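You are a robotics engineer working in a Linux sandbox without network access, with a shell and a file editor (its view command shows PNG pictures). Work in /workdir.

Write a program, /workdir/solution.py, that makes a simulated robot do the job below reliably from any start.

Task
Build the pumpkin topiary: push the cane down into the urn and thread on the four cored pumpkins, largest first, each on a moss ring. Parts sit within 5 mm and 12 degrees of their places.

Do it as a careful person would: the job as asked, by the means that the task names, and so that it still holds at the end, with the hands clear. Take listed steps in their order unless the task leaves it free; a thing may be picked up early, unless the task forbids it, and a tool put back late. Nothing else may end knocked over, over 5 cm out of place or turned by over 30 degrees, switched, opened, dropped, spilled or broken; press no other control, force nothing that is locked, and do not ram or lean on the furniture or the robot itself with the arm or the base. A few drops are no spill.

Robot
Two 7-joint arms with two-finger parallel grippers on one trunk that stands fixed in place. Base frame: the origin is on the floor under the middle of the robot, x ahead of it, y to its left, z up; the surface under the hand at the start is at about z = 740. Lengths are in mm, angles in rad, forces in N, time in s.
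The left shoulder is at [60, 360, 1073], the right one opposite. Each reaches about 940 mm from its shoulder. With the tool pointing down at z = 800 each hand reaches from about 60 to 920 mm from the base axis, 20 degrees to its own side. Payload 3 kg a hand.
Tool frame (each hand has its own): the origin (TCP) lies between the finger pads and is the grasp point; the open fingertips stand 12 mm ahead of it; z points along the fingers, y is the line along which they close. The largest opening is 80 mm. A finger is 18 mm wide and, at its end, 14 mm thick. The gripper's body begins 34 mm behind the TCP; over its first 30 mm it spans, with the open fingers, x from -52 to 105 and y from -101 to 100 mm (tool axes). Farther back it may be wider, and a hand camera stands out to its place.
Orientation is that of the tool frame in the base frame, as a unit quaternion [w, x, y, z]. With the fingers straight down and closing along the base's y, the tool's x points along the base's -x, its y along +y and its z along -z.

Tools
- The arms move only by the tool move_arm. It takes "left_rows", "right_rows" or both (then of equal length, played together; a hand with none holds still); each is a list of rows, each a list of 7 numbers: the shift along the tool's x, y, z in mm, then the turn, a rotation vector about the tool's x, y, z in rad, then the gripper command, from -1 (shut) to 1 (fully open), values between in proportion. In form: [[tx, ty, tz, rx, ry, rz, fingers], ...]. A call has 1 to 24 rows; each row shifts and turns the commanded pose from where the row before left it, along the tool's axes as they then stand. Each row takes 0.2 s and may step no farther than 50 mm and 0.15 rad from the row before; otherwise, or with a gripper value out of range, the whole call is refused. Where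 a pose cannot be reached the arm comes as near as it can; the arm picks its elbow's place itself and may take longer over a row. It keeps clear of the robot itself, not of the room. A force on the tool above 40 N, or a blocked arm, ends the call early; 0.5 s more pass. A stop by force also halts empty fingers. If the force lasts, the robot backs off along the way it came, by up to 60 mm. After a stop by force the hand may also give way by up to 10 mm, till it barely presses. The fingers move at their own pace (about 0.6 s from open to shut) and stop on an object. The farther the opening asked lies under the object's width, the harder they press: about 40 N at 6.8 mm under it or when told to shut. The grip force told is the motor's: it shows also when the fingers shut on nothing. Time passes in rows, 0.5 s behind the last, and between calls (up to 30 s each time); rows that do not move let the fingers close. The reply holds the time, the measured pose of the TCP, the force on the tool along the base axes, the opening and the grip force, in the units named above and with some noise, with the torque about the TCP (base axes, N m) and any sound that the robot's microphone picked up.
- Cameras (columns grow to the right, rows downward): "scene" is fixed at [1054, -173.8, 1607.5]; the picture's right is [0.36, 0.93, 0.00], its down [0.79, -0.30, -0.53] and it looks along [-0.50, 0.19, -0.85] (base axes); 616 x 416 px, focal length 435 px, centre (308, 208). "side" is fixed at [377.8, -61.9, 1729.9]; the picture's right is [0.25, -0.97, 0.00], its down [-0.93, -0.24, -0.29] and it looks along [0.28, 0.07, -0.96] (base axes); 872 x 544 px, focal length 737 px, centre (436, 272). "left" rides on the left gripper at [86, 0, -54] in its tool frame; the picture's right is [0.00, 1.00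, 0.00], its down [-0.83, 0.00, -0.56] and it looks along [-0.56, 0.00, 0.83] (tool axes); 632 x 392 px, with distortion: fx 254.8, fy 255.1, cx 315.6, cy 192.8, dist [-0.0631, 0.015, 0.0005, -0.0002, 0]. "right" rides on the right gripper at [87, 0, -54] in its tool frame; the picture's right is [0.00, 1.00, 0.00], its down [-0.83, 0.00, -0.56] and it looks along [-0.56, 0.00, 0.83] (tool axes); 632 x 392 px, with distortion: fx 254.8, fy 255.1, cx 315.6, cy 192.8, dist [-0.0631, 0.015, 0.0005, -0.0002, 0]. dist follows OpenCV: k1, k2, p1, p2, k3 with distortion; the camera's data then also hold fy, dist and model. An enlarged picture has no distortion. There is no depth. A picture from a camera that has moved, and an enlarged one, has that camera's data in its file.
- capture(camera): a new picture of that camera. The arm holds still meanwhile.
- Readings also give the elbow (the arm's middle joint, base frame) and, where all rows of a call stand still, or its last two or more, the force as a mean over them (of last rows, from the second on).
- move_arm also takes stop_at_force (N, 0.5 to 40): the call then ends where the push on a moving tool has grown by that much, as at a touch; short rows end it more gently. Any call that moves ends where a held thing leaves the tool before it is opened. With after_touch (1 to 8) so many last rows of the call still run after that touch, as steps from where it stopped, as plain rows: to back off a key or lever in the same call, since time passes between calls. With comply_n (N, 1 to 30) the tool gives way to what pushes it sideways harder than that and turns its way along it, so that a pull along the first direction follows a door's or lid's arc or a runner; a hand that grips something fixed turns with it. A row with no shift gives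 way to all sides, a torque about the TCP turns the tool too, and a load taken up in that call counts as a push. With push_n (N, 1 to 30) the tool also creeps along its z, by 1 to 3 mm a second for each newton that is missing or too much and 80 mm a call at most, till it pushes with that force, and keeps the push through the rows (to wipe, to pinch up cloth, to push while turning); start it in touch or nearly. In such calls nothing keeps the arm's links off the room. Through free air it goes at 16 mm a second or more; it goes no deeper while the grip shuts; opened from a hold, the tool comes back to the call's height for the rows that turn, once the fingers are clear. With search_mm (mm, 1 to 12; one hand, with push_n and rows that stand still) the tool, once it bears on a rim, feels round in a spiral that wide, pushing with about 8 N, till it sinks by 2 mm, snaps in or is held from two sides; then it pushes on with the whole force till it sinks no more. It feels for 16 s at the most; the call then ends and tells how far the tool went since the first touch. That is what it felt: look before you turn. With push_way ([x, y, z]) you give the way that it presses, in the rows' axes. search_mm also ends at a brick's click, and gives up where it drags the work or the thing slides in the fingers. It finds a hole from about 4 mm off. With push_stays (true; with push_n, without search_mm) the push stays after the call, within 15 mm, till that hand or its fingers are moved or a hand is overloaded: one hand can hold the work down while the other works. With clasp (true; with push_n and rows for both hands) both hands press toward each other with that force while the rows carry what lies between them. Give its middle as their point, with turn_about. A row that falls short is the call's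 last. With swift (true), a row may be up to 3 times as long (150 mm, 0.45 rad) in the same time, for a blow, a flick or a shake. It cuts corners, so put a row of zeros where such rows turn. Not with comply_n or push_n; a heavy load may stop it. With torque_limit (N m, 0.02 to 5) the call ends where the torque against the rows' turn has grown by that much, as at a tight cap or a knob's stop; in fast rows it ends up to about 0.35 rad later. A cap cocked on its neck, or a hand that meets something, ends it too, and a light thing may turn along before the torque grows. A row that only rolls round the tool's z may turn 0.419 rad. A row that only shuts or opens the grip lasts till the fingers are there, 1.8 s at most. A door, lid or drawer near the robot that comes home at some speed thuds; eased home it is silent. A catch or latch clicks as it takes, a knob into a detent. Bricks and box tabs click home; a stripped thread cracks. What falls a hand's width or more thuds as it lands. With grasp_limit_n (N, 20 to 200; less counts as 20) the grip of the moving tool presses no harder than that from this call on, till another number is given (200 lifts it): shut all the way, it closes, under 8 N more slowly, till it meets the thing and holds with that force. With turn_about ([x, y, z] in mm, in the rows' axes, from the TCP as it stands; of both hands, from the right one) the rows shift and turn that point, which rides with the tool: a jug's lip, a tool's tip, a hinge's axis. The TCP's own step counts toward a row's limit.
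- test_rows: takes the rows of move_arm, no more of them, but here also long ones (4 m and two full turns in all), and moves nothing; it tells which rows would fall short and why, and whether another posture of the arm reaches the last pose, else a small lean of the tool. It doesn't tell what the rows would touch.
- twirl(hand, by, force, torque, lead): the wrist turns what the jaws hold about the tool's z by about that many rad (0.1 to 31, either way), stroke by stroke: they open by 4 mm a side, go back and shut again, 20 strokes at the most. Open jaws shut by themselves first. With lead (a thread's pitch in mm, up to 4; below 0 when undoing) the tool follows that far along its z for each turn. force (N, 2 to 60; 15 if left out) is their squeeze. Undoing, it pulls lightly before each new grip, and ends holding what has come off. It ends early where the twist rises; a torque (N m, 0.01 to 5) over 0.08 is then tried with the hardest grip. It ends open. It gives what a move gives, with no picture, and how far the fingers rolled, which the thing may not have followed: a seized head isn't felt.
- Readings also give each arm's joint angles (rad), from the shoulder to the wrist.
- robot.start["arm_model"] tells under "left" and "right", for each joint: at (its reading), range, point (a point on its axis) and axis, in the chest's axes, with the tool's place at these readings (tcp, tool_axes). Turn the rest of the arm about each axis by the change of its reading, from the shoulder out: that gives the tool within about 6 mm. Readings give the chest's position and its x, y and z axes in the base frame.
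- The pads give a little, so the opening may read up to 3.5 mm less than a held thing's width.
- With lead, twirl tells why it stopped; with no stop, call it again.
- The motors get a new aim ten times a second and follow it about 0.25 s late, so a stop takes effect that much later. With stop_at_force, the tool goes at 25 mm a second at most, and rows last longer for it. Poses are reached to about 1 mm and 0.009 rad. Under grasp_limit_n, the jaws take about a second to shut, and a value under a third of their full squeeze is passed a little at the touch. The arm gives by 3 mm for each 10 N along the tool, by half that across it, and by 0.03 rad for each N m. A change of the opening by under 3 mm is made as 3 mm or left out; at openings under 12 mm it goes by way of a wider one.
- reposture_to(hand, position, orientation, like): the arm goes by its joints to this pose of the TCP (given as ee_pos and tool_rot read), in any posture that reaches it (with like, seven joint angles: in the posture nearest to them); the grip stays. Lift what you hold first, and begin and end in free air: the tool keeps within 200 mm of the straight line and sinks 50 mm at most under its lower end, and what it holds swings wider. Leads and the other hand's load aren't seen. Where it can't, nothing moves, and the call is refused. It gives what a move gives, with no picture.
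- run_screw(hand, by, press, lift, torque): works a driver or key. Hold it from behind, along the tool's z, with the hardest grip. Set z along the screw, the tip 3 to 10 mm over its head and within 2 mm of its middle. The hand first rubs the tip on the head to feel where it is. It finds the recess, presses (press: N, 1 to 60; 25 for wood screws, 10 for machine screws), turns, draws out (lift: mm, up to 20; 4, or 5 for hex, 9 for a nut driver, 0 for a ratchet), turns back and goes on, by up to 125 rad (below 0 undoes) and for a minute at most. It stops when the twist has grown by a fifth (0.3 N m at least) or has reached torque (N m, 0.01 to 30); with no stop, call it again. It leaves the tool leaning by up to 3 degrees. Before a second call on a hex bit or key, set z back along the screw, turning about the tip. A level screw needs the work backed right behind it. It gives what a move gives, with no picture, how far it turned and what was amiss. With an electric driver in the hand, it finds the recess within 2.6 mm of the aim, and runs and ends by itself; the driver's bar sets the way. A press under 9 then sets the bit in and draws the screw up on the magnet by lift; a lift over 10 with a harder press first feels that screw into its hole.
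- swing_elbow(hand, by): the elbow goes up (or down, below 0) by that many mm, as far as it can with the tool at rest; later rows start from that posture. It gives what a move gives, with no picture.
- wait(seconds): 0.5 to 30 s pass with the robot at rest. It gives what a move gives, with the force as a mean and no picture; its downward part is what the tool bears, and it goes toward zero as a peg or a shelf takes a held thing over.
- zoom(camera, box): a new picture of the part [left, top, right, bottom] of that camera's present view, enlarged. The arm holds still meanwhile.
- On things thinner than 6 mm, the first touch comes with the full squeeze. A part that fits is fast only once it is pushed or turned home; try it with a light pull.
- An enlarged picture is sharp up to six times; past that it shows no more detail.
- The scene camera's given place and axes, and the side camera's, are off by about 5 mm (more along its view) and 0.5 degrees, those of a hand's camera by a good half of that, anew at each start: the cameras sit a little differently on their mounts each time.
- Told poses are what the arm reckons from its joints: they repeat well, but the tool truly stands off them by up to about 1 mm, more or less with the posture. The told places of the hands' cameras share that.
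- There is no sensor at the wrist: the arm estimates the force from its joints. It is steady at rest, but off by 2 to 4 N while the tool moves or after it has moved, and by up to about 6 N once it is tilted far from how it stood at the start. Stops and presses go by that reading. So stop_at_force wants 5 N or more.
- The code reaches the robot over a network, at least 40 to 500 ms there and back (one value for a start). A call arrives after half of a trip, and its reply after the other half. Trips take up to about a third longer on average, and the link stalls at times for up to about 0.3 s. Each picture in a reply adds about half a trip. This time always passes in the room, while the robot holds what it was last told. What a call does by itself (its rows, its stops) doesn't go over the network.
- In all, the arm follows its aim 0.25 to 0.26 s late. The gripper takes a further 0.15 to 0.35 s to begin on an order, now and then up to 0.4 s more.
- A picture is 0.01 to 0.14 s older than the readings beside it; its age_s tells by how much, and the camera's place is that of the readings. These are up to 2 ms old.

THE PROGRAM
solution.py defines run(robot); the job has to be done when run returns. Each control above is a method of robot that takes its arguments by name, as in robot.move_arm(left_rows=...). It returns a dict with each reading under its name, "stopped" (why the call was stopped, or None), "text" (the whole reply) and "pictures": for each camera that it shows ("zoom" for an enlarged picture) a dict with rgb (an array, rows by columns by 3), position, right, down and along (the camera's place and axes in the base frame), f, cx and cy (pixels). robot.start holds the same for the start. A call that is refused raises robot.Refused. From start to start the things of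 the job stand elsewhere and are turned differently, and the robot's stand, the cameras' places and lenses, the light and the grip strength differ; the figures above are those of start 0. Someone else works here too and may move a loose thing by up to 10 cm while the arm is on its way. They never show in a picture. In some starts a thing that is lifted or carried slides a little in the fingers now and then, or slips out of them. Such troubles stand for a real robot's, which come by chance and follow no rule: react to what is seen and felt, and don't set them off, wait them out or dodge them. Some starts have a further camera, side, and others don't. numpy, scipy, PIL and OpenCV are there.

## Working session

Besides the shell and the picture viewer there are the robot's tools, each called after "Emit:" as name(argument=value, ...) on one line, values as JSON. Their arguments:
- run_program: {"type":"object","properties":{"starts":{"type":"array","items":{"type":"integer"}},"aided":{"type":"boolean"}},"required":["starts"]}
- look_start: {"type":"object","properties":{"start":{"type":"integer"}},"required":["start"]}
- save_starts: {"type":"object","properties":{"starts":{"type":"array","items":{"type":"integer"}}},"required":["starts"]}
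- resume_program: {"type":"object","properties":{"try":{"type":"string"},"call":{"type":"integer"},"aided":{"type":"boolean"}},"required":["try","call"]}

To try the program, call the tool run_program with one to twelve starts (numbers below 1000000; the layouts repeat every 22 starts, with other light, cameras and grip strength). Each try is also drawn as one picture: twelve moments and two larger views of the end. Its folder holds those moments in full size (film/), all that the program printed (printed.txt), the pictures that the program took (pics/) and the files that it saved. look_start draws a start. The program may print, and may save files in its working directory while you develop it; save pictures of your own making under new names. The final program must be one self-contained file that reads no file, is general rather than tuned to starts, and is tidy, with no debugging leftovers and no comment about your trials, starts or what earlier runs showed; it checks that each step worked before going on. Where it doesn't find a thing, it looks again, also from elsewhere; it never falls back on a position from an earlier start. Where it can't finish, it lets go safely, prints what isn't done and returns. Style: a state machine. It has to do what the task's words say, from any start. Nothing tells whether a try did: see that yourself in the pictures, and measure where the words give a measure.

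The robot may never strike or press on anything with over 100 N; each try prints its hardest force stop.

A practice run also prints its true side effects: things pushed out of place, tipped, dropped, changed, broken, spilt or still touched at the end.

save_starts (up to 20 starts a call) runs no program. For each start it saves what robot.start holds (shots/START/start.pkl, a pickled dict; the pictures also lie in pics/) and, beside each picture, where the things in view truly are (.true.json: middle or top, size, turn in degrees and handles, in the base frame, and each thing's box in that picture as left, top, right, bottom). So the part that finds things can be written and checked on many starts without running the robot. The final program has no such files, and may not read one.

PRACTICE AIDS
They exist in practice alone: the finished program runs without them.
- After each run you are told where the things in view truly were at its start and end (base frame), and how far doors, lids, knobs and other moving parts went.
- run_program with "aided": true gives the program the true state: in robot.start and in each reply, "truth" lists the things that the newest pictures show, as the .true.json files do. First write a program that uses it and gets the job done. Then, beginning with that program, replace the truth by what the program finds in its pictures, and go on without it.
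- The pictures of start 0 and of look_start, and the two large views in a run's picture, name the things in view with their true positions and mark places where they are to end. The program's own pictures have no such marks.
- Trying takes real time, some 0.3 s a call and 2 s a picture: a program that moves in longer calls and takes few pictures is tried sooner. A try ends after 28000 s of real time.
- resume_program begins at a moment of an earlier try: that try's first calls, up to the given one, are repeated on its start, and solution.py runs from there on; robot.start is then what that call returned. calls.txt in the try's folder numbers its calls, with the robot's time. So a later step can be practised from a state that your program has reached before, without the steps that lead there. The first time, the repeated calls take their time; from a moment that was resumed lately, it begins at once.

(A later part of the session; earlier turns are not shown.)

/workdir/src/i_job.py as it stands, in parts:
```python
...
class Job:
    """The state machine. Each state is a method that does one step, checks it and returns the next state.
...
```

Emit:
run_program(starts=[3,6,8,10,14,18,4,5,7,9,13,17], aided=true)

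```text
start 3: the program ran to its end; ended at 1059 s after 623 calls; force stops 0; side effects: none; picture: runs/020_start3/film.png
truly, at the start (base frame, mm): iron urn middle [782.0, 183.0, 782.0], turned 173.0 degrees; moss ring middle [821.0, 311.0, 759.0], turned -177.0 degrees; large cored pumpkin middle [580.0, -130.0, 771.0], turned 107.0 degrees; moss ring middle [783.0, 45.0, 759.0], turned 41.0 degrees; medium cored pumpkin middle [564.0, 304.0, 763.0], turned -126.0 degrees; moss ring middle [856.0, -136.0, 756.0], turned -106.0 degrees; small cored pumpkin middle [731.0, 347.0, 767.0], turned -138.0 degrees; moss ring middle [814.0, -59.0, 759.0], turned 54.0 degrees; stemmed cored pumpkin middle [669.0, 47.0, 771.0], turned 175.0 degrees; garden cane middle [612.0, 102.0, 768.0], turned -162.0 degrees; topiary board middle [712.0, 102.0, 754.0], turned -90.0 degrees
truly, at the end (base frame, mm): iron urn middle [782.0, 183.0, 782.0], turned 173.0 degrees; moss ring middle [782.0, 182.0, 815.0], turned 173.0 degrees; large cored pumpkin middle [782.0, 183.0, 842.0], turned 86.0 degrees; moss ring middle [782.0, 184.0, 965.0], turned -19.0 degrees; medium cored pumpkin middle [782.0, 184.0, 894.0], turned 47.0 degrees; moss ring middle [783.0, 184.0, 919.0], turned -111.0 degrees; small cored pumpkin middle [783.0, 184.0, 942.0], turned 85.0 degrees; moss ring middle [782.0, 183.0, 869.0], turned -58.0 degrees; stemmed cored pumpkin middle [782.0, 183.0, 991.0], turned 49.0 degrees; garden cane middle [782.0, 183.0, 879.0], turned -72.0 degrees
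approach_part: the moss ring is no longer where it was
aim_part: the left hand lost what it held
aim_part: the moss ring has shifted in the fingers
pick: the hand met something on its way in
The topiary is built.

start 6: the program ran to its end; ended at 1596 s after 975 calls; force stops 0; side effects: none; picture: runs/020_start6/film.png
truly, at the start (base frame, mm): iron urn middle [755.0, 40.0, 782.0], turned -90.0 degrees; moss ring middle [711.0, 272.0, 759.0], turned -107.0 degrees; large cored pumpkin middle [732.0, -163.0, 771.0], turned -13.0 degrees; moss ring middle [674.0, 151.0, 759.0], turned -72.0 degrees; medium cored pumpkin middle [785.0, 155.0, 769.0], turned -50.0 degrees; moss ring middle [771.0, -46.0, 759.0], turned -169.0 degrees; small cored pumpkin middle [782.0, 242.0, 767.0], turned -10.0 degrees; moss ring middle [856.0, -201.0, 757.0], turned -90.0 degrees; stemmed cored pumpkin middle [561.0, -135.0, 761.0], turned -46.0 degrees; garden cane middle [615.0, 40.0, 768.0], turned 179.0 degrees; topiary board middle [715.0, 40.0, 754.0], turned -90.0 degrees
truly, at the end (base frame, mm): iron urn middle [755.0, 40.0, 782.0], turned -90.0 degrees; moss ring middle [756.0, 41.0, 919.0], turned 111.0 degrees; large cored pumpkin middle [755.0, 40.0, 842.0], turned 21.0 degrees; moss ring middle [755.0, 41.0, 869.0], turned -103.0 degrees; medium cored pumpkin middle [755.0, 40.0, 894.0], turned -109.0 degrees; moss ring middle [755.0, 39.0, 815.0], turned 172.0 degrees; small cored pumpkin middle [754.0, 41.0, 942.0], turned -159.0 degrees; moss ring middle [754.0, 40.0, 965.0], turned 103.0 degrees; stemmed cored pumpkin middle [561.0, -135.0, 761.0], turned -46.0 degrees; garden cane middle [755.0, 40.0, 879.0], turned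 -53.0 degrees
aim_part: the left hand lost what it held
aim_part: the left hand lost what it held
aim_part: the moss ring has shifted in the fingers
recover: the left hand lost what it held
check_stack: the moss ring is not on the cane
approach_part: the stemmed pumpkin is no longer where it was
approach_part: the stemmed pumpkin is no longer where it was
approach_part: the stemmed pumpkin is no longer where it was
approach_part: the stemmed pumpkin is no longer where it was
approach_part: the stemmed pumpkin is no longer where it was
approach_part: the stemmed pumpkin is no longer where it was
approach_part: the stemmed pumpkin is no longer where it was
approach_part: the stemmed pumpkin is no longer where it was
approach_part: the stemmed pumpkin is no longer where it was
approach_part: the stemmed pumpkin is no longer where it was
approach_part: the stemmed pumpkin is no longer where it was
Not done: thread on the stemmed pumpkin.

start 8: the program ran to its end; ended at 842 s after 463 calls; force stops 0; side effects: none; picture: runs/020_start8/film.png
truly, at the start (base frame, mm): iron urn middle [782.0, 68.0, 782.0], turned -86.0 degrees; moss ring middle [670.0, 182.0, 759.0], turned 178.0 degrees; large cored pumpkin middle [743.0, -125.0, 771.0], turned 12.0 degrees; moss ring middle [744.0, -28.0, 759.0], turned 40.0 degrees; medium cored pumpkin middle [561.0, 344.0, 761.0], turned 18.0 degrees; moss ring middle [573.0, 123.0, 756.0], turned 94.0 degrees; small cored pumpkin middle [795.0, 268.0, 767.0], turned 0.0 degrees; moss ring middle [568.0, 53.0, 755.0], turned 12.0 degrees; stemmed cored pumpkin middle [777.0, 188.0, 771.0], turned 110.0 degrees; garden cane middle [615.0, 90.0, 768.0], turned 174.0 degrees; folded blue t-shirt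 middle [763.0, -313.0, 771.0], turned -89.0 degrees; folded blue t-shirt middle [761.0, -310.0, 750.0], turned -91.0 degrees; topiary board middle [715.0, 90.0, 754.0], turned -90.0 degrees
truly, at the end (base frame, mm): iron urn middle [782.0, 68.0, 782.0], turned -86.0 degrees; moss ring middle [782.0, 69.0, 815.0], turned 152.0 degrees; large cored pumpkin middle [783.0, 68.0, 842.0], turned 103.0 degrees; moss ring middle [782.0, 67.0, 869.0], turned 65.0 degrees; medium cored pumpkin middle [782.0, 68.0, 894.0], turned -160.0 degrees; moss ring middle [783.0, 67.0, 919.0], turned 177.0 degrees; small cored pumpkin middle [782.0, 67.0, 942.0], turned -65.0 degrees; moss ring middle [782.0, 66.0, 965.0], turned -16.0 degrees; stemmed cored pumpkin middle [782.0, 68.0, 991.0], turned 52.0 degrees; garden cane middle [782.0, 68.0, 879.0], turned -63.0 degrees
approach_part: the moss ring is no longer where it was
The topiary is built.

start 10: the program ran to its end; ended at 726 s after 451 calls; force stops 0; side effects: none; picture: runs/020_start10/film.png
truly, at the start (base frame, mm): iron urn middle [739.0, 90.0, 782.0], turned -91.0 degrees; moss ring middle [743.0, 194.0, 759.0], turned -115.0 degrees; large cored pumpkin middle [732.0, -105.0, 771.0], turned -177.0 degrees; moss ring middle [749.0, 294.0, 759.0], turned 109.0 degrees; medium cored pumpkin middle [851.0, 257.0, 763.0], turned -129.0 degrees; moss ring middle [582.0, -79.0, 759.0], turned -1.0 degrees; small cored pumpkin middle [576.0, 283.0, 767.0], turned 117.0 degrees; moss ring middle [724.0, -4.0, 759.0], turned 153.0 degrees; stemmed cored pumpkin middle [818.0, -108.0, 771.0], turned 86.0 degrees; garden cane middle [599.0, 94.0, 768.0], turned 176.0 degrees; folded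 blue t-shirt middle [763.0, -313.0, 771.0], turned -89.0 degrees; folded blue t-shirt middle [761.0, -310.0, 750.0], turned -91.0 degrees; topiary board middle [699.0, 91.0, 754.0], turned -91.0 degrees
truly, at the end (base frame, mm): iron urn middle [739.0, 90.0, 782.0], turned -91.0 degrees; moss ring middle [738.0, 91.0, 815.0], turned -173.0 degrees; large cored pumpkin middle [738.0, 91.0, 842.0], turned -145.0 degrees; moss ring middle [738.0, 91.0, 919.0], turned -17.0 degrees; medium cored pumpkin middle [738.0, 90.0, 894.0], turned 156.0 degrees; moss ring middle [738.0, 89.0, 965.0], turned -21.0 degrees; small cored pumpkin middle [738.0, 91.0, 942.0], turned -156.0 degrees; moss ring middle [738.0, 90.0, 869.0], turned 179.0 degrees; stemmed cored pumpkin middle [739.0, 90.0, 991.0], turned 122.0 degrees; garden cane middle [738.0, 91.0, 879.0], turned -57.0 degrees
aim_part: the right hand lost what it held
The topiary is built.

start 14: the program ran to its end; ended at 702 s after 407 calls; force stops 0; side effects: none; picture: runs/020_start14/film.png
truly, at the start (base frame, mm): iron urn middle [747.0, 111.0, 782.0], turned -91.0 degrees; moss ring middle [797.0, 359.0, 759.0], turned 102.0 degrees; large cored pumpkin middle [853.0, -90.0, 766.0], turned -94.0 degrees; moss ring middle [652.0, 281.0, 759.0], turned -23.0 degrees; medium cored pumpkin middle [778.0, 209.0, 769.0], turned -81.0 degrees; moss ring middle [601.0, -37.0, 759.0], turned 165.0 degrees; small cored pumpkin middle [579.0, 305.0, 767.0], turned -18.0 degrees; moss ring middle [593.0, -101.0, 759.0], turned 7.0 degrees; stemmed cored pumpkin middle [732.0, 21.0, 771.0], turned -147.0 degrees; garden cane middle [607.0, 113.0, 768.0], turned -180.0 degrees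; topiary board middle [707.0, 112.0, 754.0], turned -91.0 degrees; folded blue t-shirt middle [763.0, -313.0, 771.0], turned -89.0 degrees; folded blue t-shirt middle [761.0, -310.0, 750.0], turned -91.0 degrees
truly, at the end (base frame, mm): iron urn middle [747.0, 111.0, 782.0], turned -91.0 degrees; moss ring middle [747.0, 113.0, 919.0], turned -28.0 degrees; large cored pumpkin middle [747.0, 111.0, 842.0], turned -28.0 degrees; moss ring middle [748.0, 113.0, 815.0], turned 170.0 degrees; medium cored pumpkin middle [746.0, 112.0, 894.0], turned -124.0 degrees; moss ring middle [748.0, 110.0, 869.0], turned 125.0 degrees; small cored pumpkin middle [747.0, 111.0, 942.0], turned 68.0 degrees; moss ring middle [748.0, 110.0, 965.0], turned -9.0 degrees; stemmed cored pumpkin middle [747.0, 111.0, 991.0], turned -123.0 degrees; garden cane middle [747.0, 111.0, 879.0], turned -55.0 degrees
The topiary is built.

start 18: the program ran to its end; ended at 874 s after 546 calls; force stops 0; side effects: none; picture: runs/020_start18/film.png
truly, at the start (base frame, mm): iron urn middle [761.0, -152.0, 782.0], turned -179.0 degrees; moss ring middle [765.0, 212.0, 755.0], turned -2.0 degrees; large cored pumpkin middle [717.0, -44.0, 771.0], turned 164.0 degrees; moss ring middle [670.0, -133.0, 759.0], turned -176.0 degrees; medium cored pumpkin middle [782.0, 118.0, 769.0], turned -103.0 degrees; moss ring middle [861.0, -259.0, 755.0], turned 91.0 degrees; small cored pumpkin middle [669.0, 260.0, 756.0], turned -43.0 degrees; moss ring middle [575.0, -228.0, 757.0], turned -103.0 degrees; stemmed cored pumpkin middle [702.0, 35.0, 771.0], turned -171.0 degrees; garden cane middle [615.0, -60.0, 768.0], turned 155.0 degrees; topiary board middle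 [715.0, -60.0, 754.0], turned -90.0 degrees; folded blue t-shirt middle [763.0, -463.0, 771.0], turned -89.0 degrees; folded blue t-shirt middle [761.0, -460.0, 750.0], turned -91.0 degrees
truly, at the end (base frame, mm): iron urn middle [761.0, -152.0, 782.0], turned -179.0 degrees; moss ring middle [762.0, -151.0, 815.0], turned 128.0 degrees; large cored pumpkin middle [761.0, -153.0, 842.0], turned -65.0 degrees; moss ring middle [761.0, -154.0, 869.0], turned -44.0 degrees; medium cored pumpkin middle [761.0, -153.0, 894.0], turned 163.0 degrees; moss ring middle [760.0, -153.0, 919.0], turned -147.0 degrees; small cored pumpkin middle [760.0, -153.0, 942.0], turned 155.0 degrees; moss ring middle [760.0, -154.0, 965.0], turned -177.0 degrees; stemmed cored pumpkin middle [760.0, -152.0, 991.0], turned 100.0 degrees; garden cane middle [761.0, -153.0, 879.0], turned 70.0 degrees
aim_part: the moss ring has shifted in the fingers
The topiary is built.

start 4: the program ran to its end; ended at 1101 s after 701 calls; force stops 0; side effects: none; picture: runs/020_start4/film.png
truly, at the start (base frame, mm): iron urn middle [748.0, -56.0, 782.0], turned -88.0 degrees; moss ring middle [614.0, 186.0, 759.0], turned -91.0 degrees; large cored pumpkin middle [844.0, -285.0, 771.0], turned -111.0 degrees; moss ring middle [630.0, 91.0, 759.0], turned -75.0 degrees; medium cored pumpkin middle [805.0, 95.0, 769.0], turned 43.0 degrees; moss ring middle [575.0, -236.0, 758.0], turned -77.0 degrees; small cored pumpkin middle [707.0, 172.0, 767.0], turned -155.0 degrees; moss ring middle [661.0, -81.0, 759.0], turned -164.0 degrees; stemmed cored pumpkin middle [810.0, -153.0, 771.0], turned -14.0 degrees; garden cane middle [608.0, -62.0, 768.0], turned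 -179.0 degrees; topiary board middle [708.0, -58.0, 754.0], turned -88.0 degrees; folded blue t-shirt middle [763.0, -463.0, 771.0], turned -89.0 degrees; folded blue t-shirt middle [761.0, -460.0, 750.0], turned -91.0 degrees
truly, at the end (base frame, mm): iron urn middle [748.0, -56.0, 782.0], turned -88.0 degrees; moss ring middle [749.0, -55.0, 919.0], turned 131.0 degrees; large cored pumpkin middle [749.0, -57.0, 842.0], turned 48.0 degrees; moss ring middle [749.0, -55.0, 869.0], turned 49.0 degrees; medium cored pumpkin middle [749.0, -55.0, 894.0], turned 12.0 degrees; moss ring middle [748.0, -57.0, 965.0], turned -43.0 degrees; small cored pumpkin middle [748.0, -55.0, 942.0], turned -175.0 degrees; moss ring middle [749.0, -57.0, 815.0], turned 35.0 degrees; stemmed cored pumpkin middle [748.0, -56.0, 991.0], turned 30.0 degrees; garden cane middle [748.0, -56.0, 879.0], turned 57.0 degrees
aim_part: the moss ring has shifted in the fingers
aim_part: the large pumpkin has shifted in the fingers
aim_part: the left hand lost what it held
aim_part: the moss ring has shifted in the fingers
approach_part: the stemmed pumpkin is no longer where it was
approach_part: the stemmed pumpkin is no longer where it was
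approach_part: the stemmed pumpkin is no longer where it was
The topiary is built.

start 5: the program ran to its end; ended at 8278 s after 6655 calls; force stops 0; side effects: none; picture: runs/020_start5/film.png
truly, at the start (base frame, mm): iron urn middle [694.0, 15.0, 782.0], turned -77.0 degrees; moss ring middle [570.0, 218.0, 755.0], turned -21.0 degrees; large cored pumpkin middle [828.0, -185.0, 771.0], turned 116.0 degrees; moss ring middle [737.0, 285.0, 759.0], turned 37.0 degrees; medium cored pumpkin middle [730.0, 202.0, 769.0], turned 100.0 degrees; moss ring middle [695.0, -85.0, 759.0], turned -90.0 degrees; small cored pumpkin middle [828.0, 281.0, 767.0], turned 92.0 degrees; moss ring middle [655.0, -158.0, 759.0], turned -23.0 degrees; stemmed cored pumpkin middle [822.0, 184.0, 771.0], turned 117.0 degrees; garden cane middle [615.0, 40.0, 768.0], turned 29.0 degrees; folded blue t-shirt middle [763.0, -363.0, 771.0], turned -89.0 degrees; folded blue t-shirt middle [761.0, -360.0, 750.0], turned -91.0 degrees; topiary board middle [715.0, 40.0, 754.0], turned -90.0 degrees
truly, at the end (base frame, mm): iron urn middle [694.0, 15.0, 782.0], turned -77.0 degrees; moss ring middle [879.0, 67.0, 757.0], turned 141.0 degrees; large cored pumpkin middle [695.0, 15.0, 842.0], turned -155.0 degrees; moss ring middle [695.0, 15.0, 919.0], turned -110.0 degrees; medium cored pumpkin middle [694.0, 15.0, 894.0], turned -38.0 degrees; moss ring middle [694.0, 14.0, 815.0], turned -75.0 degrees; small cored pumpkin middle [696.0, 16.0, 942.0], turned 20.0 degrees; moss ring middle [695.0, 14.0, 869.0], turned 8.0 degrees; stemmed cored pumpkin middle [659.0, 158.0, 771.0], turned -2.0 degrees; garden cane middle [695.0, 15.0, 879.0], turned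 -55.0 degrees
aim_part: the right hand lost what it held
aim_part: the left hand lost what it held
pick: the left hand lost what it held
pick: the left hand lost what it held
set_down: the left hand lost what it held
set_down: the left hand lost what it held
set_down: the left hand lost what it held
take_stock: the left arm was stopped: stopped in row 9 (left hand): the held thing left the tool; the commanded pose is now the measured one
set_down: the left hand lost what it held
take_stock: the left arm was stopped: stopped in row 3 (left hand): the held thing left the tool; the commanded pose is now the measured one
pick: the left hand lost what it held
set_down: the left hand lost what it held
Not done: thread on the moss ring, thread on the stemmed pumpkin.

start 7: the program did not end by itself; ended at 19874 s after 13765 calls; force stops 0; side effects: none; picture: runs/020_start7/film.png
truly, at the start (base frame, mm): iron urn middle [702.0, -61.0, 782.0], turned -174.0 degrees; moss ring middle [687.0, 43.0, 759.0], turned -47.0 degrees; large cored pumpkin middle [764.0, -282.0, 771.0], turned -12.0 degrees; moss ring middle [574.0, 19.0, 757.0], turned 0.0 degrees; medium cored pumpkin middle [575.0, 215.0, 763.0], turned -159.0 degrees; moss ring middle [811.0, 4.0, 759.0], turned 157.0 degrees; small cored pumpkin middle [731.0, 124.0, 767.0], turned 167.0 degrees; moss ring middle [805.0, -145.0, 759.0], turned 44.0 degrees; stemmed cored pumpkin middle [837.0, 77.0, 771.0], turned 9.0 degrees; garden cane middle [615.0, -46.0, 768.0], turned 22.0 degrees; topiary board middle [715.0, -48.0, 754.0], turned -91.0 degrees; folded blue t-shirt middle [763.0, -463.0, 771.0], turned -89.0 degrees; folded blue t-shirt middle [761.0, -460.0, 750.0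], turned -91.0 degrees
truly, at the end (base frame, mm): iron urn middle [702.0, -61.0, 782.0], turned -174.0 degrees; moss ring middle [702.0, -59.0, 815.0], turned -76.0 degrees; large cored pumpkin middle [702.0, -61.0, 842.0], turned 57.0 degrees; moss ring middle [702.0, -58.0, 919.0], turned -155.0 degrees; medium cored pumpkin middle [701.0, -60.0, 894.0], turned 157.0 degrees; moss ring middle [702.0, -60.0, 869.0], turned -176.0 degrees; small cored pumpkin middle [702.0, -60.0, 942.0], turned 42.0 degrees; moss ring middle [783.0, -88.0, 759.0], turned 44.0 degrees; stemmed cored pumpkin middle [654.0, -195.0, 771.0], turned 30.0 degrees; garden cane middle [702.0, -60.0, 879.0], turned 55.0 degrees; topiary board middle [715.0, -48.0, 754.0], turned -91.0 degrees; folded blue t-shirt middle [761.0, -460.0, 750.0], turned -91.0 degrees; folded blue t-shirt middle [763.0, -463.0, 771.0], turned -89.0 degrees; orange t-shirt middle [977.0, -76.0, 766.0], its own corners (two of the hem, then the upper outer ends) [[995.0, -84.0, 741.0], [961.0, -26.0, 741.0], [939.0, 10.0, 745.0], [1043.0, -149.0, 741.0]], the middle of its top edge [977.0, 38.0, 741.0], 24% lying open
approach_part: the moss ring is no longer where it was

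start 9: the program ran to its end; ended at 792 s after 480 calls; force stops 0; side effects: none; picture: runs/020_start9/film.png
truly, at the start (base frame, mm): iron urn middle [710.0, 88.0, 782.0], turned 176.0 degrees; moss ring middle [725.0, 330.0, 759.0], turned 51.0 degrees; large cored pumpkin middle [806.0, -124.0, 771.0], turned 26.0 degrees; moss ring middle [637.0, 349.0, 759.0], turned -134.0 degrees; medium cored pumpkin middle [565.0, 249.0, 763.0], turned -78.0 degrees; moss ring middle [804.0, 156.0, 759.0], turned -8.0 degrees; small cored pumpkin middle [817.0, 53.0, 767.0], turned -14.0 degrees; moss ring middle [623.0, -119.0, 759.0], turned -27.0 degrees; stemmed cored pumpkin middle [711.0, -78.0, 771.0], turned -59.0 degrees; garden cane middle [615.0, 90.0, 768.0], turned 87.0 degrees; folded blue t-shirt middle [763.0, -313.0, 771.0], turned -89.0 degrees; folded blue t-shirt middle [761.0, -310.0, 750.0], turned -91.0 degrees; topiary board middle [715.0, 90.0, 754.0], turned -90.0 degrees
truly, at the end (base frame, mm): iron urn middle [710.0, 88.0, 782.0], turned 176.0 degrees; moss ring middle [709.0, 89.0, 919.0], turned -61.0 degrees; large cored pumpkin middle [711.0, 88.0, 842.0], turned 94.0 degrees; moss ring middle [710.0, 89.0, 965.0], turned -132.0 degrees; medium cored pumpkin middle [710.0, 87.0, 894.0], turned -91.0 degrees; moss ring middle [709.0, 89.0, 815.0], turned -20.0 degrees; small cored pumpkin middle [710.0, 88.0, 942.0], turned -110.0 degrees; moss ring middle [711.0, 87.0, 869.0], turned -10.0 degrees; stemmed cored pumpkin middle [710.0, 87.0, 991.0], turned 66.0 degrees; garden cane middle [710.0, 88.0, 879.0], turned -63.0 degrees
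approach_part: the moss ring is no longer where it was
The topiary is built.

start 13: the program ran to its end; ended at 1123 s after 649 calls; force stops 0; side effects: none; picture: runs/020_start13/film.png
truly, at the start (base frame, mm): iron urn middle [792.0, -134.0, 782.0], turned -160.0 degrees; moss ring middle [590.0, 208.0, 756.0], turned 93.0 degrees; large cored pumpkin middle [769.0, -286.0, 771.0], turned -157.0 degrees; moss ring middle [681.0, -158.0, 759.0], turned 118.0 degrees; medium cored pumpkin middle [836.0, 174.0, 769.0], turned -150.0 degrees; moss ring middle [611.0, -262.0, 759.0], turned -176.0 degrees; small cored pumpkin middle [671.0, -5.0, 767.0], turned 90.0 degrees; moss ring middle [670.0, -265.0, 759.0], turned -90.0 degrees; stemmed cored pumpkin middle [782.0, 35.0, 771.0], turned 10.0 degrees; garden cane middle [615.0, -60.0, 768.0], turned 166.0 degrees; topiary board middle [715.0, -60.0, 754.0], turned -90.0 degrees
truly, at the end (base frame, mm): iron urn middle [792.0, -134.0, 782.0], turned -160.0 degrees; moss ring middle [792.0, -136.0, 965.0], turned -137.0 degrees; large cored pumpkin middle [792.0, -135.0, 842.0], turned 23.0 degrees; moss ring middle [792.0, -135.0, 815.0], turned 136.0 degrees; medium cored pumpkin middle [791.0, -135.0, 894.0], turned -72.0 degrees; moss ring middle [792.0, -137.0, 919.0], turned -180.0 degrees; small cored pumpkin middle [792.0, -135.0, 942.0], turned 156.0 degrees; moss ring middle [792.0, -136.0, 869.0], turned -137.0 degrees; stemmed cored pumpkin middle [791.0, -136.0, 991.0], turned 139.0 degrees; garden cane middle [792.0, -135.0, 879.0], turned 70.0 degrees
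aim_part: the large pumpkin has shifted in the fingers
aim_part: the large pumpkin has shifted in the fingers
aim_part: the small pumpkin has shifted in the fingers
aim_part: the stemmed pumpkin has shifted in the fingers
The topiary is built.

start 17: the program ran to its end; ended at 807 s after 386 calls; force stops 0; side effects: none; picture: runs/020_start17/film.png
truly, at the start (base frame, mm): iron urn middle [735.0, 162.0, 782.0], turned -88.0 degrees; moss ring middle [576.0, 310.0, 759.0], turned -157.0 degrees; large cored pumpkin middle [811.0, -59.0, 771.0], turned 0.0 degrees; moss ring middle [754.0, 46.0, 759.0], turned -72.0 degrees; medium cored pumpkin middle [732.0, 390.0, 769.0], turned 179.0 degrees; moss ring middle [679.0, 35.0, 759.0], turned -88.0 degrees; small cored pumpkin middle [809.0, 399.0, 767.0], turned 162.0 degrees; moss ring middle [650.0, 113.0, 759.0], turned -179.0 degrees; stemmed cored pumpkin middle [613.0, -66.0, 771.0], turned 56.0 degrees; garden cane middle [595.0, 157.0, 768.0], turned -179.0 degrees; topiary board middle [695.0, 161.0, 754.0], turned -88.0 degrees; folded blue t-shirt middle [763.0, -263.0, 771.0], turned -89.0 degrees; folded blue t-shirt middle [761.0, -260.0, 750.0], turned -91.0 degrees
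truly, at the end (base frame, mm): iron urn middle [735.0, 162.0, 782.0], turned -88.0 degrees; moss ring middle [735.0, 163.0, 965.0], turned -68.0 degrees; large cored pumpkin middle [735.0, 162.0, 842.0], turned 37.0 degrees; moss ring middle [735.0, 163.0, 869.0], turned 142.0 degrees; medium cored pumpkin middle [736.0, 162.0, 894.0], turned 36.0 degrees; moss ring middle [736.0, 163.0, 919.0], turned 156.0 degrees; small cored pumpkin middle [736.0, 164.0, 942.0], turned 33.0 degrees; moss ring middle [735.0, 163.0, 815.0], turned 47.0 degrees; stemmed cored pumpkin middle [735.0, 163.0, 991.0], turned 55.0 degrees; garden cane middle [735.0, 163.0, 879.0], turned -57.0 degrees; folded blue t-shirt middle [763.0, -263.0, 771.0], turned -89.0 degrees; folded blue t-shirt middle [761.0, -260.0, 750.0], turned -91.0 degrees
The topiary is built.
```

```bash
cd /workdir; ls -la runs/020_start5 runs/020_start7 | head -40; du -sh runs/020*; df -h . | tail -1; grep -v "^   call" runs/020_start7/log.txt | tail -n +75 | head -50 | cut -c1-260
```

```text
runs/020_start5:
total 361192
drwxr-xr-x  4 agent agent      4096 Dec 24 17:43 .
drwxr-xr-x 54 agent agent      4096 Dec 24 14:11 ..
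-rw-r--r--  1 agent agent    146088 Jan  1  1970 calls.txt
drwxr-xr-x  2 agent agent      4096 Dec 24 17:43 film
-rw-r--r--  1 agent agent   1620621 Jan  1  1970 film.png
-rw-r--r--  1 agent agent    144692 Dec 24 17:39 log.txt
drwxr-xr-x  2 agent agent     94208 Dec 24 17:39 pics
-rw-r--r--  1 agent agent       757 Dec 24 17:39 printed.txt
-rw-r--r--  1 agent agent 367716717 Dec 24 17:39 rec.pkl
-rw-r--r--  1 agent agent    102647 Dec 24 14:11 solution.py

runs/020_start7:
total 2444
drwxr-xr-x  4 agent agent    4096 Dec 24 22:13 .
drwxr-xr-x 54 agent agent    4096 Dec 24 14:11 ..
-rw-r--r--  1 agent agent  315946 Jan  1  1970 calls.txt
drwxr-xr-x  2 agent agent    4096 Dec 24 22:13 film
-rw-r--r--  1 agent agent 1561995 Jan  1  1970 film.png
-rw-r--r--  1 agent agent  305119 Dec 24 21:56 log.txt
drwxr-xr-x  2 agent agent  180224 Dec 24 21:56 pics
-rw-r--r--  1 agent agent      55 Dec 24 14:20 printed.txt
-rw-r--r--  1 agent agent  102647 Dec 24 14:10 solution.py
93M	runs/020_start10
131M	runs/020_start13
67M	runs/020_start14
78M	runs/020_start17
84M	runs/020_start18
125M	runs/020_start3
135M	runs/020_start4
724M	runs/020_start5
230M	runs/020_start6
748M	runs/020_start7
92M	runs/020_start8
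82M	runs/020_start9
/dev/vda        252G  6.5G   75G   8% /
342 check_stack t=650 cpu=0.2 (('', [('iron u', [702.0, -61.0, 782.0], 0), ('medium', [701.0, -60.0, 894.0], 0), ('garden', [702.0, -61.0, 879.0], 0)]), ['0.71@0.0'])
345 advance t=650 cpu=0.0 
345 choose t=650 cpu=0.3 
345 plan_move t=650 cpu=0.1 
345 approach_part t=660 cpu=0.2 ((('mo', ([573.5,  20.4, 755.9])), 'left', 'lean', 0, 'held', ([4., 0., 7.]), 'yaw', -21), ['0.83@1.6'])
349 pick t=670 cpu=0.0 (44.8, ([3.9, 0. , 6.4]), ([ -0.1,  -0.2, -57.3]), 'foot', ([540. ,  20.6, 820.5]))
356 set_down t=680 cpu=0.3 
361 choose t=680 cpu=0.0 
361 examine t=689 cpu=0.3 ('mo', ([639. , 100.7, 759.5]), '->', 'mo', ([639.7, 101.9, 759.5]), 0, True)
366 choose t=689 cpu=0.2 
366 approach_part t=699 cpu=0.1 ((('mo', ([638.8, 100.7, 759.5])), 'left', 'lean', -45, 'held', ([-5.,  0.,  8.]), 'yaw', -144), ['0.86@1.6'])
371 pick t=712 cpu=0.1 (43.8, ([-5.6,  0. ,  7.7]), ([ 40.4,   0.1, -40.7]), 'foot', ([598.3,  71.4, 810.7]))
381 aim_part t=730 cpu=0.5 ((43.6, ([-3.4,  0. ,  9.8]), ([ 40.4,   0.1, -40.7]), 'foot', ([ 701. ,  -57.7, 1005.3])), ['0.88@1.8', 'pat0.94@0.9', '0.71@3.0'])
390 thread t=740 cpu=0.0 
394 check_stack t=748 cpu=0.2 (('', [('iron u', [702.0, -61.0, 782.0], 0), ('moss r', [702.0, -59.0, 815.0], 0), ('moss r', [702.0, -58.0, 919.0], 0), ('moss r', [702.0, -60.0, 869.0], 0), ('moss r', [783.0, -88.0, 759.0], 0), ('garden', [702.0, -60.0, 879.0],
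398 advance t=748 cpu=0.0 
398 choose t=748 cpu=0.1 
398 approach_part t=761 cpu=0.2 ((('sm', ([729.2, 124.3, 767.5])), 'left', 'lean', -45, 'held', ([-0.,  0.,  2.]), 'yaw', -169), ['0.92@1.4'])
403 pick t=773 cpu=0.1 (44.2, ([-0.1, -0. ,  2.2]), ([ 40.5,  -0.1, -40.5]), 'foot', ([680.5, 115.9, 811.5]))
411 aim_part t=790 cpu=0.5 ((44.2, ([1. , 0. , 3.3]), ([ 40.5,  -0.1, -40.5]), 'foot', ([ 701.3,  -57.4, 1005.9])), ['0.84@2.1', 'pat0.74@0.6', '0.83@1.5'])
418 thread t=800 cpu=0.0 
422 check_stack t=807 cpu=0.2 (('', [('iron u', [702.0, -61.0, 782.0], 0), ('small ', [702.0, -60.0, 942.0], 0), ('garden', [702.0, -60.0, 879.0], 0)]), ['0.75@1.1'])
425 advance t=807 cpu=0.0 
425 choose t=807 cpu=1.0 
425 plan_move t=807 cpu=0.9 
425 approach_part t=817 cpu=0.2 ((('st', ([837.2,  78.3, 766. ])), 'left', 'lean', 12, 'held', ([0., 0., 2.]), 'yaw', -20), ['0.69@0.7'])
429 pick t=830 cpu=0.1 (38.4, ([-0.1,  0. ,  1.7]), ([-12. ,   0.1, -56. ]), 'foot', ([823.9,  82.9, 830.5]))
439 set_down t=846 cpu=0.3 
447 choose t=846 cpu=0.0 
447 examine t=856 cpu=0.7 ('st', ([ 654.6, -193.2,  766. ]), '->', 'st', ([ 654.6, -193.6,  766. ]), 0, True)
452 choose t=856 cpu=0.9 
452 plan_move t=856 cpu=1.0 
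452 approach_part t=862 cpu=0.1 ((('st', ([ 654. , -193.2,  766. ])), 'right', 'lean', 0, 'held', ([-0.,  0.,  2.]), 'yaw', 16), ['0.65@0.7'])
455 pick t=875 cpu=0.1 (37.6, ([ 0.1, -0. ,  1.8]), ([ -0.1,  -0. , -57.3]), 'foot', ([ 654. , -193.8,  832.8]))
465 set_down t=885 cpu=0.2 
472 choose t=885 cpu=0.0 
472 examine t=890 cpu=0.6 ('st', ([ 654.6, -194.1,  766. ]), '->', 'st', ([ 654.5, -193.7,  766. ]), 0, True)
476 choose t=890 cpu=1.0 
476 plan_move t=890 cpu=1.1 
476 approach_part t=896 cpu=0.1 ((('st', ([ 654.1, -193.8,  766. ])), 'right', 'lean', 0, 'held', ([-0.,  0.,  2.]), 'yaw', 16), ['0.66@0.5'])
479 pick t=909 cpu=0.1 (37.4, ([-0.2,  0. ,  2.7]), ([  0. ,  -0.3, -57.3]), 'foot', ([ 654.8, -193.7,  831.6]))
489 set_down t=918 cpu=0.2 
496 choose t=918 cpu=0.0 
496 examine t=923 cpu=0.6 ('st', ([ 654.8, -193.6,  766. ]), '->', 'st', ([ 655.1, -193.1,  766. ]), 0, True)
500 choose t=923 cpu=0.8 
500 plan_move t=923 cpu=0.9 
500 approach_part t=929 cpu=0.1 ((('st', ([ 654.5, -192.7,  766. ])), 'right', 'lean', 0, 'held', ([-0.,  0.,  2.]), 'yaw', 16), ['0.64@0.7'])
503 pick t=942 cpu=0.1 (37.6, ([-0.5, -0. ,  1.4]), ([ -0.1,   0.2, -57.3]), 'foot', ([ 655.3, -192.6,  832.4]))
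513 set_down t=949 cpu=0.2 
518 choose t=949 cpu=0.0 
```

```bash
cd /workdir
rm -rf runs/020_start7/pics runs/020_start5/pics; grep -v "^   call" runs/020_start5/log.txt | grep -v "choose\|advance" | cut -c1-250 | awk 'NR>=30 && NR<=125'
```

```text
230 pick t=366 cpu=0.1 (58.7, ([-0.3,  0. ,  2.5]), ([ 40.4,   0.2, -40.7]), 'foot', ([ 717.4, -172.3,  810.6]))
240 aim_part t=373 cpu=0.4 ((58.9, ([0.8, 0.5, 3.6]), ([ 40.4,   0.2, -40.7]), 'foot', ([ 694.1,   15.1, 1005.8])), ['0.94@0.2', 'pat0.89@0.6', '0.78@1.6'])
246 thread t=383 cpu=0.0 
250 check_stack t=391 cpu=0.2 (('', [('iron u', [694.0, 15.0, 782.0], 0), ('large ', [695.0, 15.0, 842.0], 0), ('garden', [696.0, 15.0, 879.0], 179)]), ['0.81@2.1'])
253 approach_part t=402 cpu=0.2 ((('mo', ([ 655.1, -158.6,  759.5])), 'right', 'lean', -45, 'held', ([-5.,  0.,  8.]), 'yaw', -101), ['0.86@0.5'])
258 pick t=411 cpu=0.1 (43.8, ([-5.2, -0. ,  7.7]), ([ 40.5,  -0.1, -40.5]), 'foot', ([ 644.1, -207.9,  811.1]))
266 aim_part t=416 cpu=0.3 ((43.8, ([-3.4,  0. ,  9.5]), ([ 40.5,  -0.1, -40.5]), 'foot', ([ 697.5,   16.2, 1005.7])), ['0.94@3.4', 'pat0.94@0.6', '0.78@2.5'])
271 thread t=426 cpu=0.0 
275 check_stack t=433 cpu=0.2 (('', [('iron u', [694.0, 15.0, 782.0], 0), ('moss r', [570.0, 218.0, 755.0], 28), ('moss r', [737.0, 285.0, 759.0], 0), ('moss r', [694.0, 14.0, 815.0], 0), ('moss r', [695.0, 14.0, 869.0], 0), ('garden', [696.0, 15.0, 
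278 approach_part t=444 cpu=0.6 ((('me', ([728.8, 203.3, 769.5])), 'left', 'lean', -45, 'held', ([-0.,  0.,  2.]), 'yaw', -148), ['0.52@1.4'])
284 pick t=453 cpu=0.1 (51.5, ([-0.1, -0. ,  1.4]), ([ 40.6,   0. , -40.4]), 'foot', ([686. , 177.8, 811.7]))
292 aim_part t=468 cpu=0.6 ((51.0, ([ 1.3, -0. ,  2.9]), ([ 40.6,   0. , -40.4]), 'foot', ([ 698.6,   16. , 1005.7])), ['0.94@4.3', 'pat0.72@1.3', '0.56@2.0'])
301 thread t=479 cpu=0.0 
305 check_stack t=487 cpu=0.1 (('', [('iron u', [694.0, 15.0, 782.0], 0), ('medium', [694.0, 15.0, 894.0], 0), ('garden', [694.0, 15.0, 879.0], 180)]), ['0.57@1.1'])
308 approach_part t=494 cpu=0.1 ((('mo', ([736. , 286.4, 759.5])), 'left', 'lean', -45, 'held', ([-5.,  0.,  8.]), 'yaw', -141), ['0.84@1.1'])
311 pick t=503 cpu=0.1 (43.4, ([-5.7, -0. ,  7.9]), ([ 40.5,   0.3, -40.5]), 'foot', ([696.2, 255.2, 810.3]))
320 aim_part t=517 cpu=0.4 ((43.4, ([-4.2, -0.5,  9.3]), ([ 40.5,   0.3, -40.5]), 'foot', ([ 695.8,   16.1, 1005.4])), ['0.94@1.5', 'pat0.95@0.4', '0.75@2.1'])
328 thread t=526 cpu=0.0 
332 check_stack t=534 cpu=0.1 (('', [('iron u', [694.0, 15.0, 782.0], 0), ('moss r', [570.0, 218.0, 755.0], 28), ('moss r', [694.0, 15.0, 919.0], 0), ('moss r', [694.0, 14.0, 815.0], 0), ('moss r', [695.0, 14.0, 869.0], 0), ('garden', [695.0, 15.0, 8
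335 approach_part t=546 cpu=0.1 ((('sm', ([827.8, 283.4, 767.5])), 'left', 'lean', -45, 'held', ([-0.,  0.,  2.]), 'yaw', 144), ['0.91@1.4'])
339 pick t=555 cpu=0.1 (44.3, ([-0.1,  0. ,  1.3]), ([ 40.4,   0.3, -40.7]), 'foot', ([786.6, 312.2, 811.7]))
347 aim_part t=563 cpu=0.3 ((44.2, ([ 1.4, -0. ,  2.8]), ([ 40.4,   0.3, -40.7]), 'foot', ([ 695.4,   15.5, 1006.2])), ['0.90@1.3', 'pat0.79@1.6', '0.71@2.0'])
354 thread t=571 cpu=0.0 
358 check_stack t=580 cpu=0.1 (('', [('iron u', [694.0, 15.0, 782.0], 0), ('small ', [696.0, 16.0, 942.0], 0), ('garden', [695.0, 15.0, 879.0], 180)]), ['0.80@2.1'])
361 plan_move t=580 cpu=0.1 
361 approach_part t=590 cpu=0.2 ((('mo', ([569.7, 218.9, 755. ])), 'left', 'lean', 0, 'held', ([3.5, 0. , 7. ]), 'yaw', -17), ['0.87@1.0'])
365 pick t=601 cpu=0.1 (43.4, ([3.9, 0. , 7.3]), ([  0. ,   0.4, -57.3]), 'foot', ([540.1, 219.1, 820.1]))
375 set_down t=611 cpu=0.2 
382 examine t=616 cpu=0.2 ('mo', ([637.4, 228.2, 759.5]), '->', 'mo', ([638.4, 228.3, 759.5]), 0, True)
386 approach_part t=623 cpu=0.1 ((('mo', ([637.7, 228.1, 759.5])), 'left', 'lean', -45, 'held', ([-5.,  0.,  8.]), 'yaw', -118), ['0.84@0.7'])
389 pick t=632 cpu=0.1 (43.8, ([-5.7, -0. ,  8. ]), ([ 40.3,  -0. , -40.7]), 'foot', ([614. , 183.1, 811. ]))
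397 aim_part TROUBLE the left hand lost what it held []
398 recover t=637 cpu=0.0 
398 take_stock t=649 cpu=5.9 (([('st', ([822.7, 185. , 766. ]), True), ('mo', ([877.9,  68. , 758. ]), False), ('me', ([633.8, 495.1, 767. ]), False)], None), ['0.73@1.5', '0.73@2.2'])
416 examine t=678 cpu=0.7 ('mo', ([877.9,  68. , 758. ]), '->', 'mo', ([879.4,  66.9, 757.3]), 40, False)
425 examine t=702 cpu=1.2 ('me', ([633.8, 495.1, 767. ]), '->', 'mo', ([879.4,  66.9, 757.3]), 40, False)
436 plan_move t=702 cpu=0.6 
436 approach_part t=708 cpu=0.1 ((('st', ([822.7, 185. , 766. ])), 'left', 'lean', 0, 'held', ([-0.,  0.,  2.]), 'yaw', -13), ['0.69@0.0'])
439 pick t=719 cpu=0.1 (38.2, ([ 0.4, -0. ,  2. ]), ([ -0.1,   0.4, -57.3]), 'foot', ([821.9, 185.1, 831.6]))
449 set_down t=727 cpu=0.2 
455 examine t=731 cpu=0.5 ('st', ([752.3, 186. , 766. ]), '->', 'st', ([751.9, 185.7, 766. ]), 0, True)
459 plan_move t=731 cpu=0.6 
459 approach_part t=736 cpu=0.1 ((('st', ([751.9, 185.7, 766. ])), 'left', 'lean', 0, 'held', ([-0.,  0.,  2.]), 'yaw', -14), ['0.57@0.0'])
462 pick t=746 cpu=0.1 (38.1, ([0.2, 0. , 2. ]), ([  0.3,   0.2, -57.3]), 'foot', ([750.9, 185.9, 832.2]))
472 set_down t=754 cpu=0.2 
479 examine t=758 cpu=0.6 ('st', ([751.8, 185.3, 766. ]), '->', 'st', ([751.8, 184.9, 766. ]), 0, True)
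483 plan_move t=758 cpu=0.8 
483 approach_part t=763 cpu=0.1 ((('st', ([751.9, 185.4, 766. ])), 'left', 'lean', 0, 'held', ([-0.,  0.,  2.]), 'yaw', -14), ['0.61@0.5'])
486 pick t=774 cpu=0.1 (38.1, ([ 0.6, -0. ,  1.4]), ([  0.3,  -0. , -57.3]), 'foot', ([750.9, 185.7, 832.9]))
496 set_down t=782 cpu=0.2 
503 examine t=786 cpu=0.6 ('st', ([751.8, 185.5, 766. ]), '->', 'st', ([751.8, 185.4, 766. ]), 0, True)
507 plan_move t=786 cpu=0.8 
507 approach_part t=791 cpu=0.1 ((('st', ([751.9, 185.9, 766. ])), 'left', 'lean', 0, 'held', ([-0.,  0.,  2.]), 'yaw', -14), ['0.62@0.5'])
510 pick t=800 cpu=0.1 (38.1, ([-0.2,  0. ,  1.7]), ([  0.4,   0.1, -57.3]), 'foot', ([752.4, 185.5, 832.2]))
519 set_down t=808 cpu=0.2 
526 examine t=812 cpu=0.6 ('st', ([752.1, 185.9, 766. ]), '->', 'st', ([752.4, 185.4, 766. ]), 0, True)
530 plan_move t=812 cpu=0.8 
530 approach_part t=818 cpu=0.1 ((('st', ([752.4, 185.4, 766. ])), 'left', 'lean', 0, 'held', ([-0.,  0.,  2.]), 'yaw', -14), ['0.59@0.0'])
533 pick t=829 cpu=0.1 (38.1, ([0.5, 0. , 2.2]), ([ -0.5,   0.1, -57.3]), 'foot', ([751.9, 186.1, 831.1]))
543 set_down t=835 cpu=0.1 
548 examine t=839 cpu=0.6 ('st', ([752.1, 186.3, 766. ]), '->', 'st', ([752.1, 185.9, 766. ]), 0, True)
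552 plan_move t=839 cpu=0.8 
552 approach_part t=844 cpu=0.1 ((('st', ([752.3, 186.9, 766. ])), 'left', 'lean', 0, 'held', ([-0.,  0.,  2.]), 'yaw', -14), ['0.61@1.0'])
555 pick t=853 cpu=0.1 (38.1, ([ 0.2, -0. ,  2. ]), ([ -0.1,   0. , -57.3]), 'foot', ([752.2, 187. , 832.1]))
564 set_down t=862 cpu=0.2 
571 examine t=866 cpu=0.6 ('st', ([752.7, 186.3, 766. ]), '->', 'st', ([752.5, 186.4, 766. ]), 0, True)
575 plan_move t=866 cpu=0.8 
575 approach_part t=872 cpu=0.1 ((('st', ([752.7, 186.9, 766. ])), 'left', 'lean', 0, 'held', ([-0.,  0.,  2.]), 'yaw', -14), ['0.58@0.5'])
578 pick t=882 cpu=0.1 (37.9, ([0.8, 0. , 2.8]), ([ -0.3,   0.3, -57.3]), 'foot', ([751.9, 187.1, 830.7]))
588 set_down t=890 cpu=0.2 
595 examine t=894 cpu=0.7 ('st', ([751.9, 186. , 766. ]), '->', 'st', ([751.8, 186.4, 766. ]), 0, True)
599 plan_move t=894 cpu=0.7 
599 approach_part t=899 cpu=0.1 ((('st', ([751.8, 186.4, 766. ])), 'left', 'lean', 0, 'held', ([-0.,  0.,  2.]), 'yaw', -14), ['0.58@0.0'])
602 pick t=910 cpu=0.1 (37.9, ([-0.8,  0. ,  1. ]), ([  0.1,   0.1, -57.3]), 'foot', ([752.9, 186.4, 833.3]))
612 set_down t=919 cpu=0.2 
619 examine t=923 cpu=0.6 ('st', ([751.8, 186.2, 766. ]), '->', 'st', ([750.7, 186.8, 766. ]), 0, True)
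623 plan_move t=923 cpu=0.8 
623 approach_part t=928 cpu=0.1 ((('st', ([750.8, 187.3, 766. ])), 'left', 'lean', 0, 'held', ([-0.,  0.,  2.]), 'yaw', -14), ['0.60@0.5'])
626 pick t=939 cpu=0.1 (37.8, ([-0.7, -0. ,  1.4]), ([ -0.2,   0. , -57.3]), 'foot', ([751.4, 186.8, 831.7]))
636 set_down t=947 cpu=0.2 
643 examine t=951 cpu=0.7 ('st', ([752.5, 186. , 766. ]), '->', 'st', ([751.2, 186.6, 766. ]), 0, True)
647 plan_move t=951 cpu=0.8 
647 approach_part t=956 cpu=0.1 ((('st', ([751.3, 187. , 766. ])), 'left', 'lean', 0, 'held', ([-0.,  0.,  2.]), 'yaw', -14), ['0.60@0.5'])
650 pick t=967 cpu=0.1 (37.8, ([0.3, 0. , 2. ]), ([ -0.1,   0.2, -57.3]), 'foot', ([750.5, 187.1, 831.8]))
660 set_down t=975 cpu=0.2 
667 examine t=979 cpu=0.7 ('st', ([752.7, 186.1, 766. ]), '->', 'st', ([752.4, 186.1, 766. ]), 0, True)
671 plan_move t=979 cpu=0.8 
671 approach_part t=984 cpu=0.1 ((('st', ([752.5, 186.6, 766. ])), 'left', 'lean', 0, 'held', ([-0.,  0.,  2.]), 'yaw', -14), ['0.57@0.5'])
674 pick t=993 cpu=0.1 (37.8, ([0. , 0. , 2.2]), ([  0.1,  -0. , -57.3]), 'foot', ([751.7, 186.9, 830.9]))
682 set_down t=1001 cpu=0.2 
689 examine t=1006 cpu=0.7 ('st', ([751.9, 185. , 766. ]), '->', 'st', ([751.9, 184.6, 766. ]), 0, True)
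693 plan_move t=1006 cpu=0.7 
693 approach_part t=1012 cpu=0.1 ((('st', ([752.1, 185.1, 766. ])), 'left', 'lean', 0, 'held', ([-0.,  0.,  2.]), 'yaw', -14), ['0.58@0.5'])
696 pick t=1023 cpu=0.1 (37.8, ([0.2, 0. , 2.5]), ([  0. ,   0.3, -57.3]), 'foot', ([752. , 185.1, 830.9]))
706 set_down t=1031 cpu=0.1 
713 examine t=1035 cpu=0.6 ('st', ([752.4, 185.9, 766. ]), '->', 'st', ([751.8, 185.5, 766. ]), 0, True)
```

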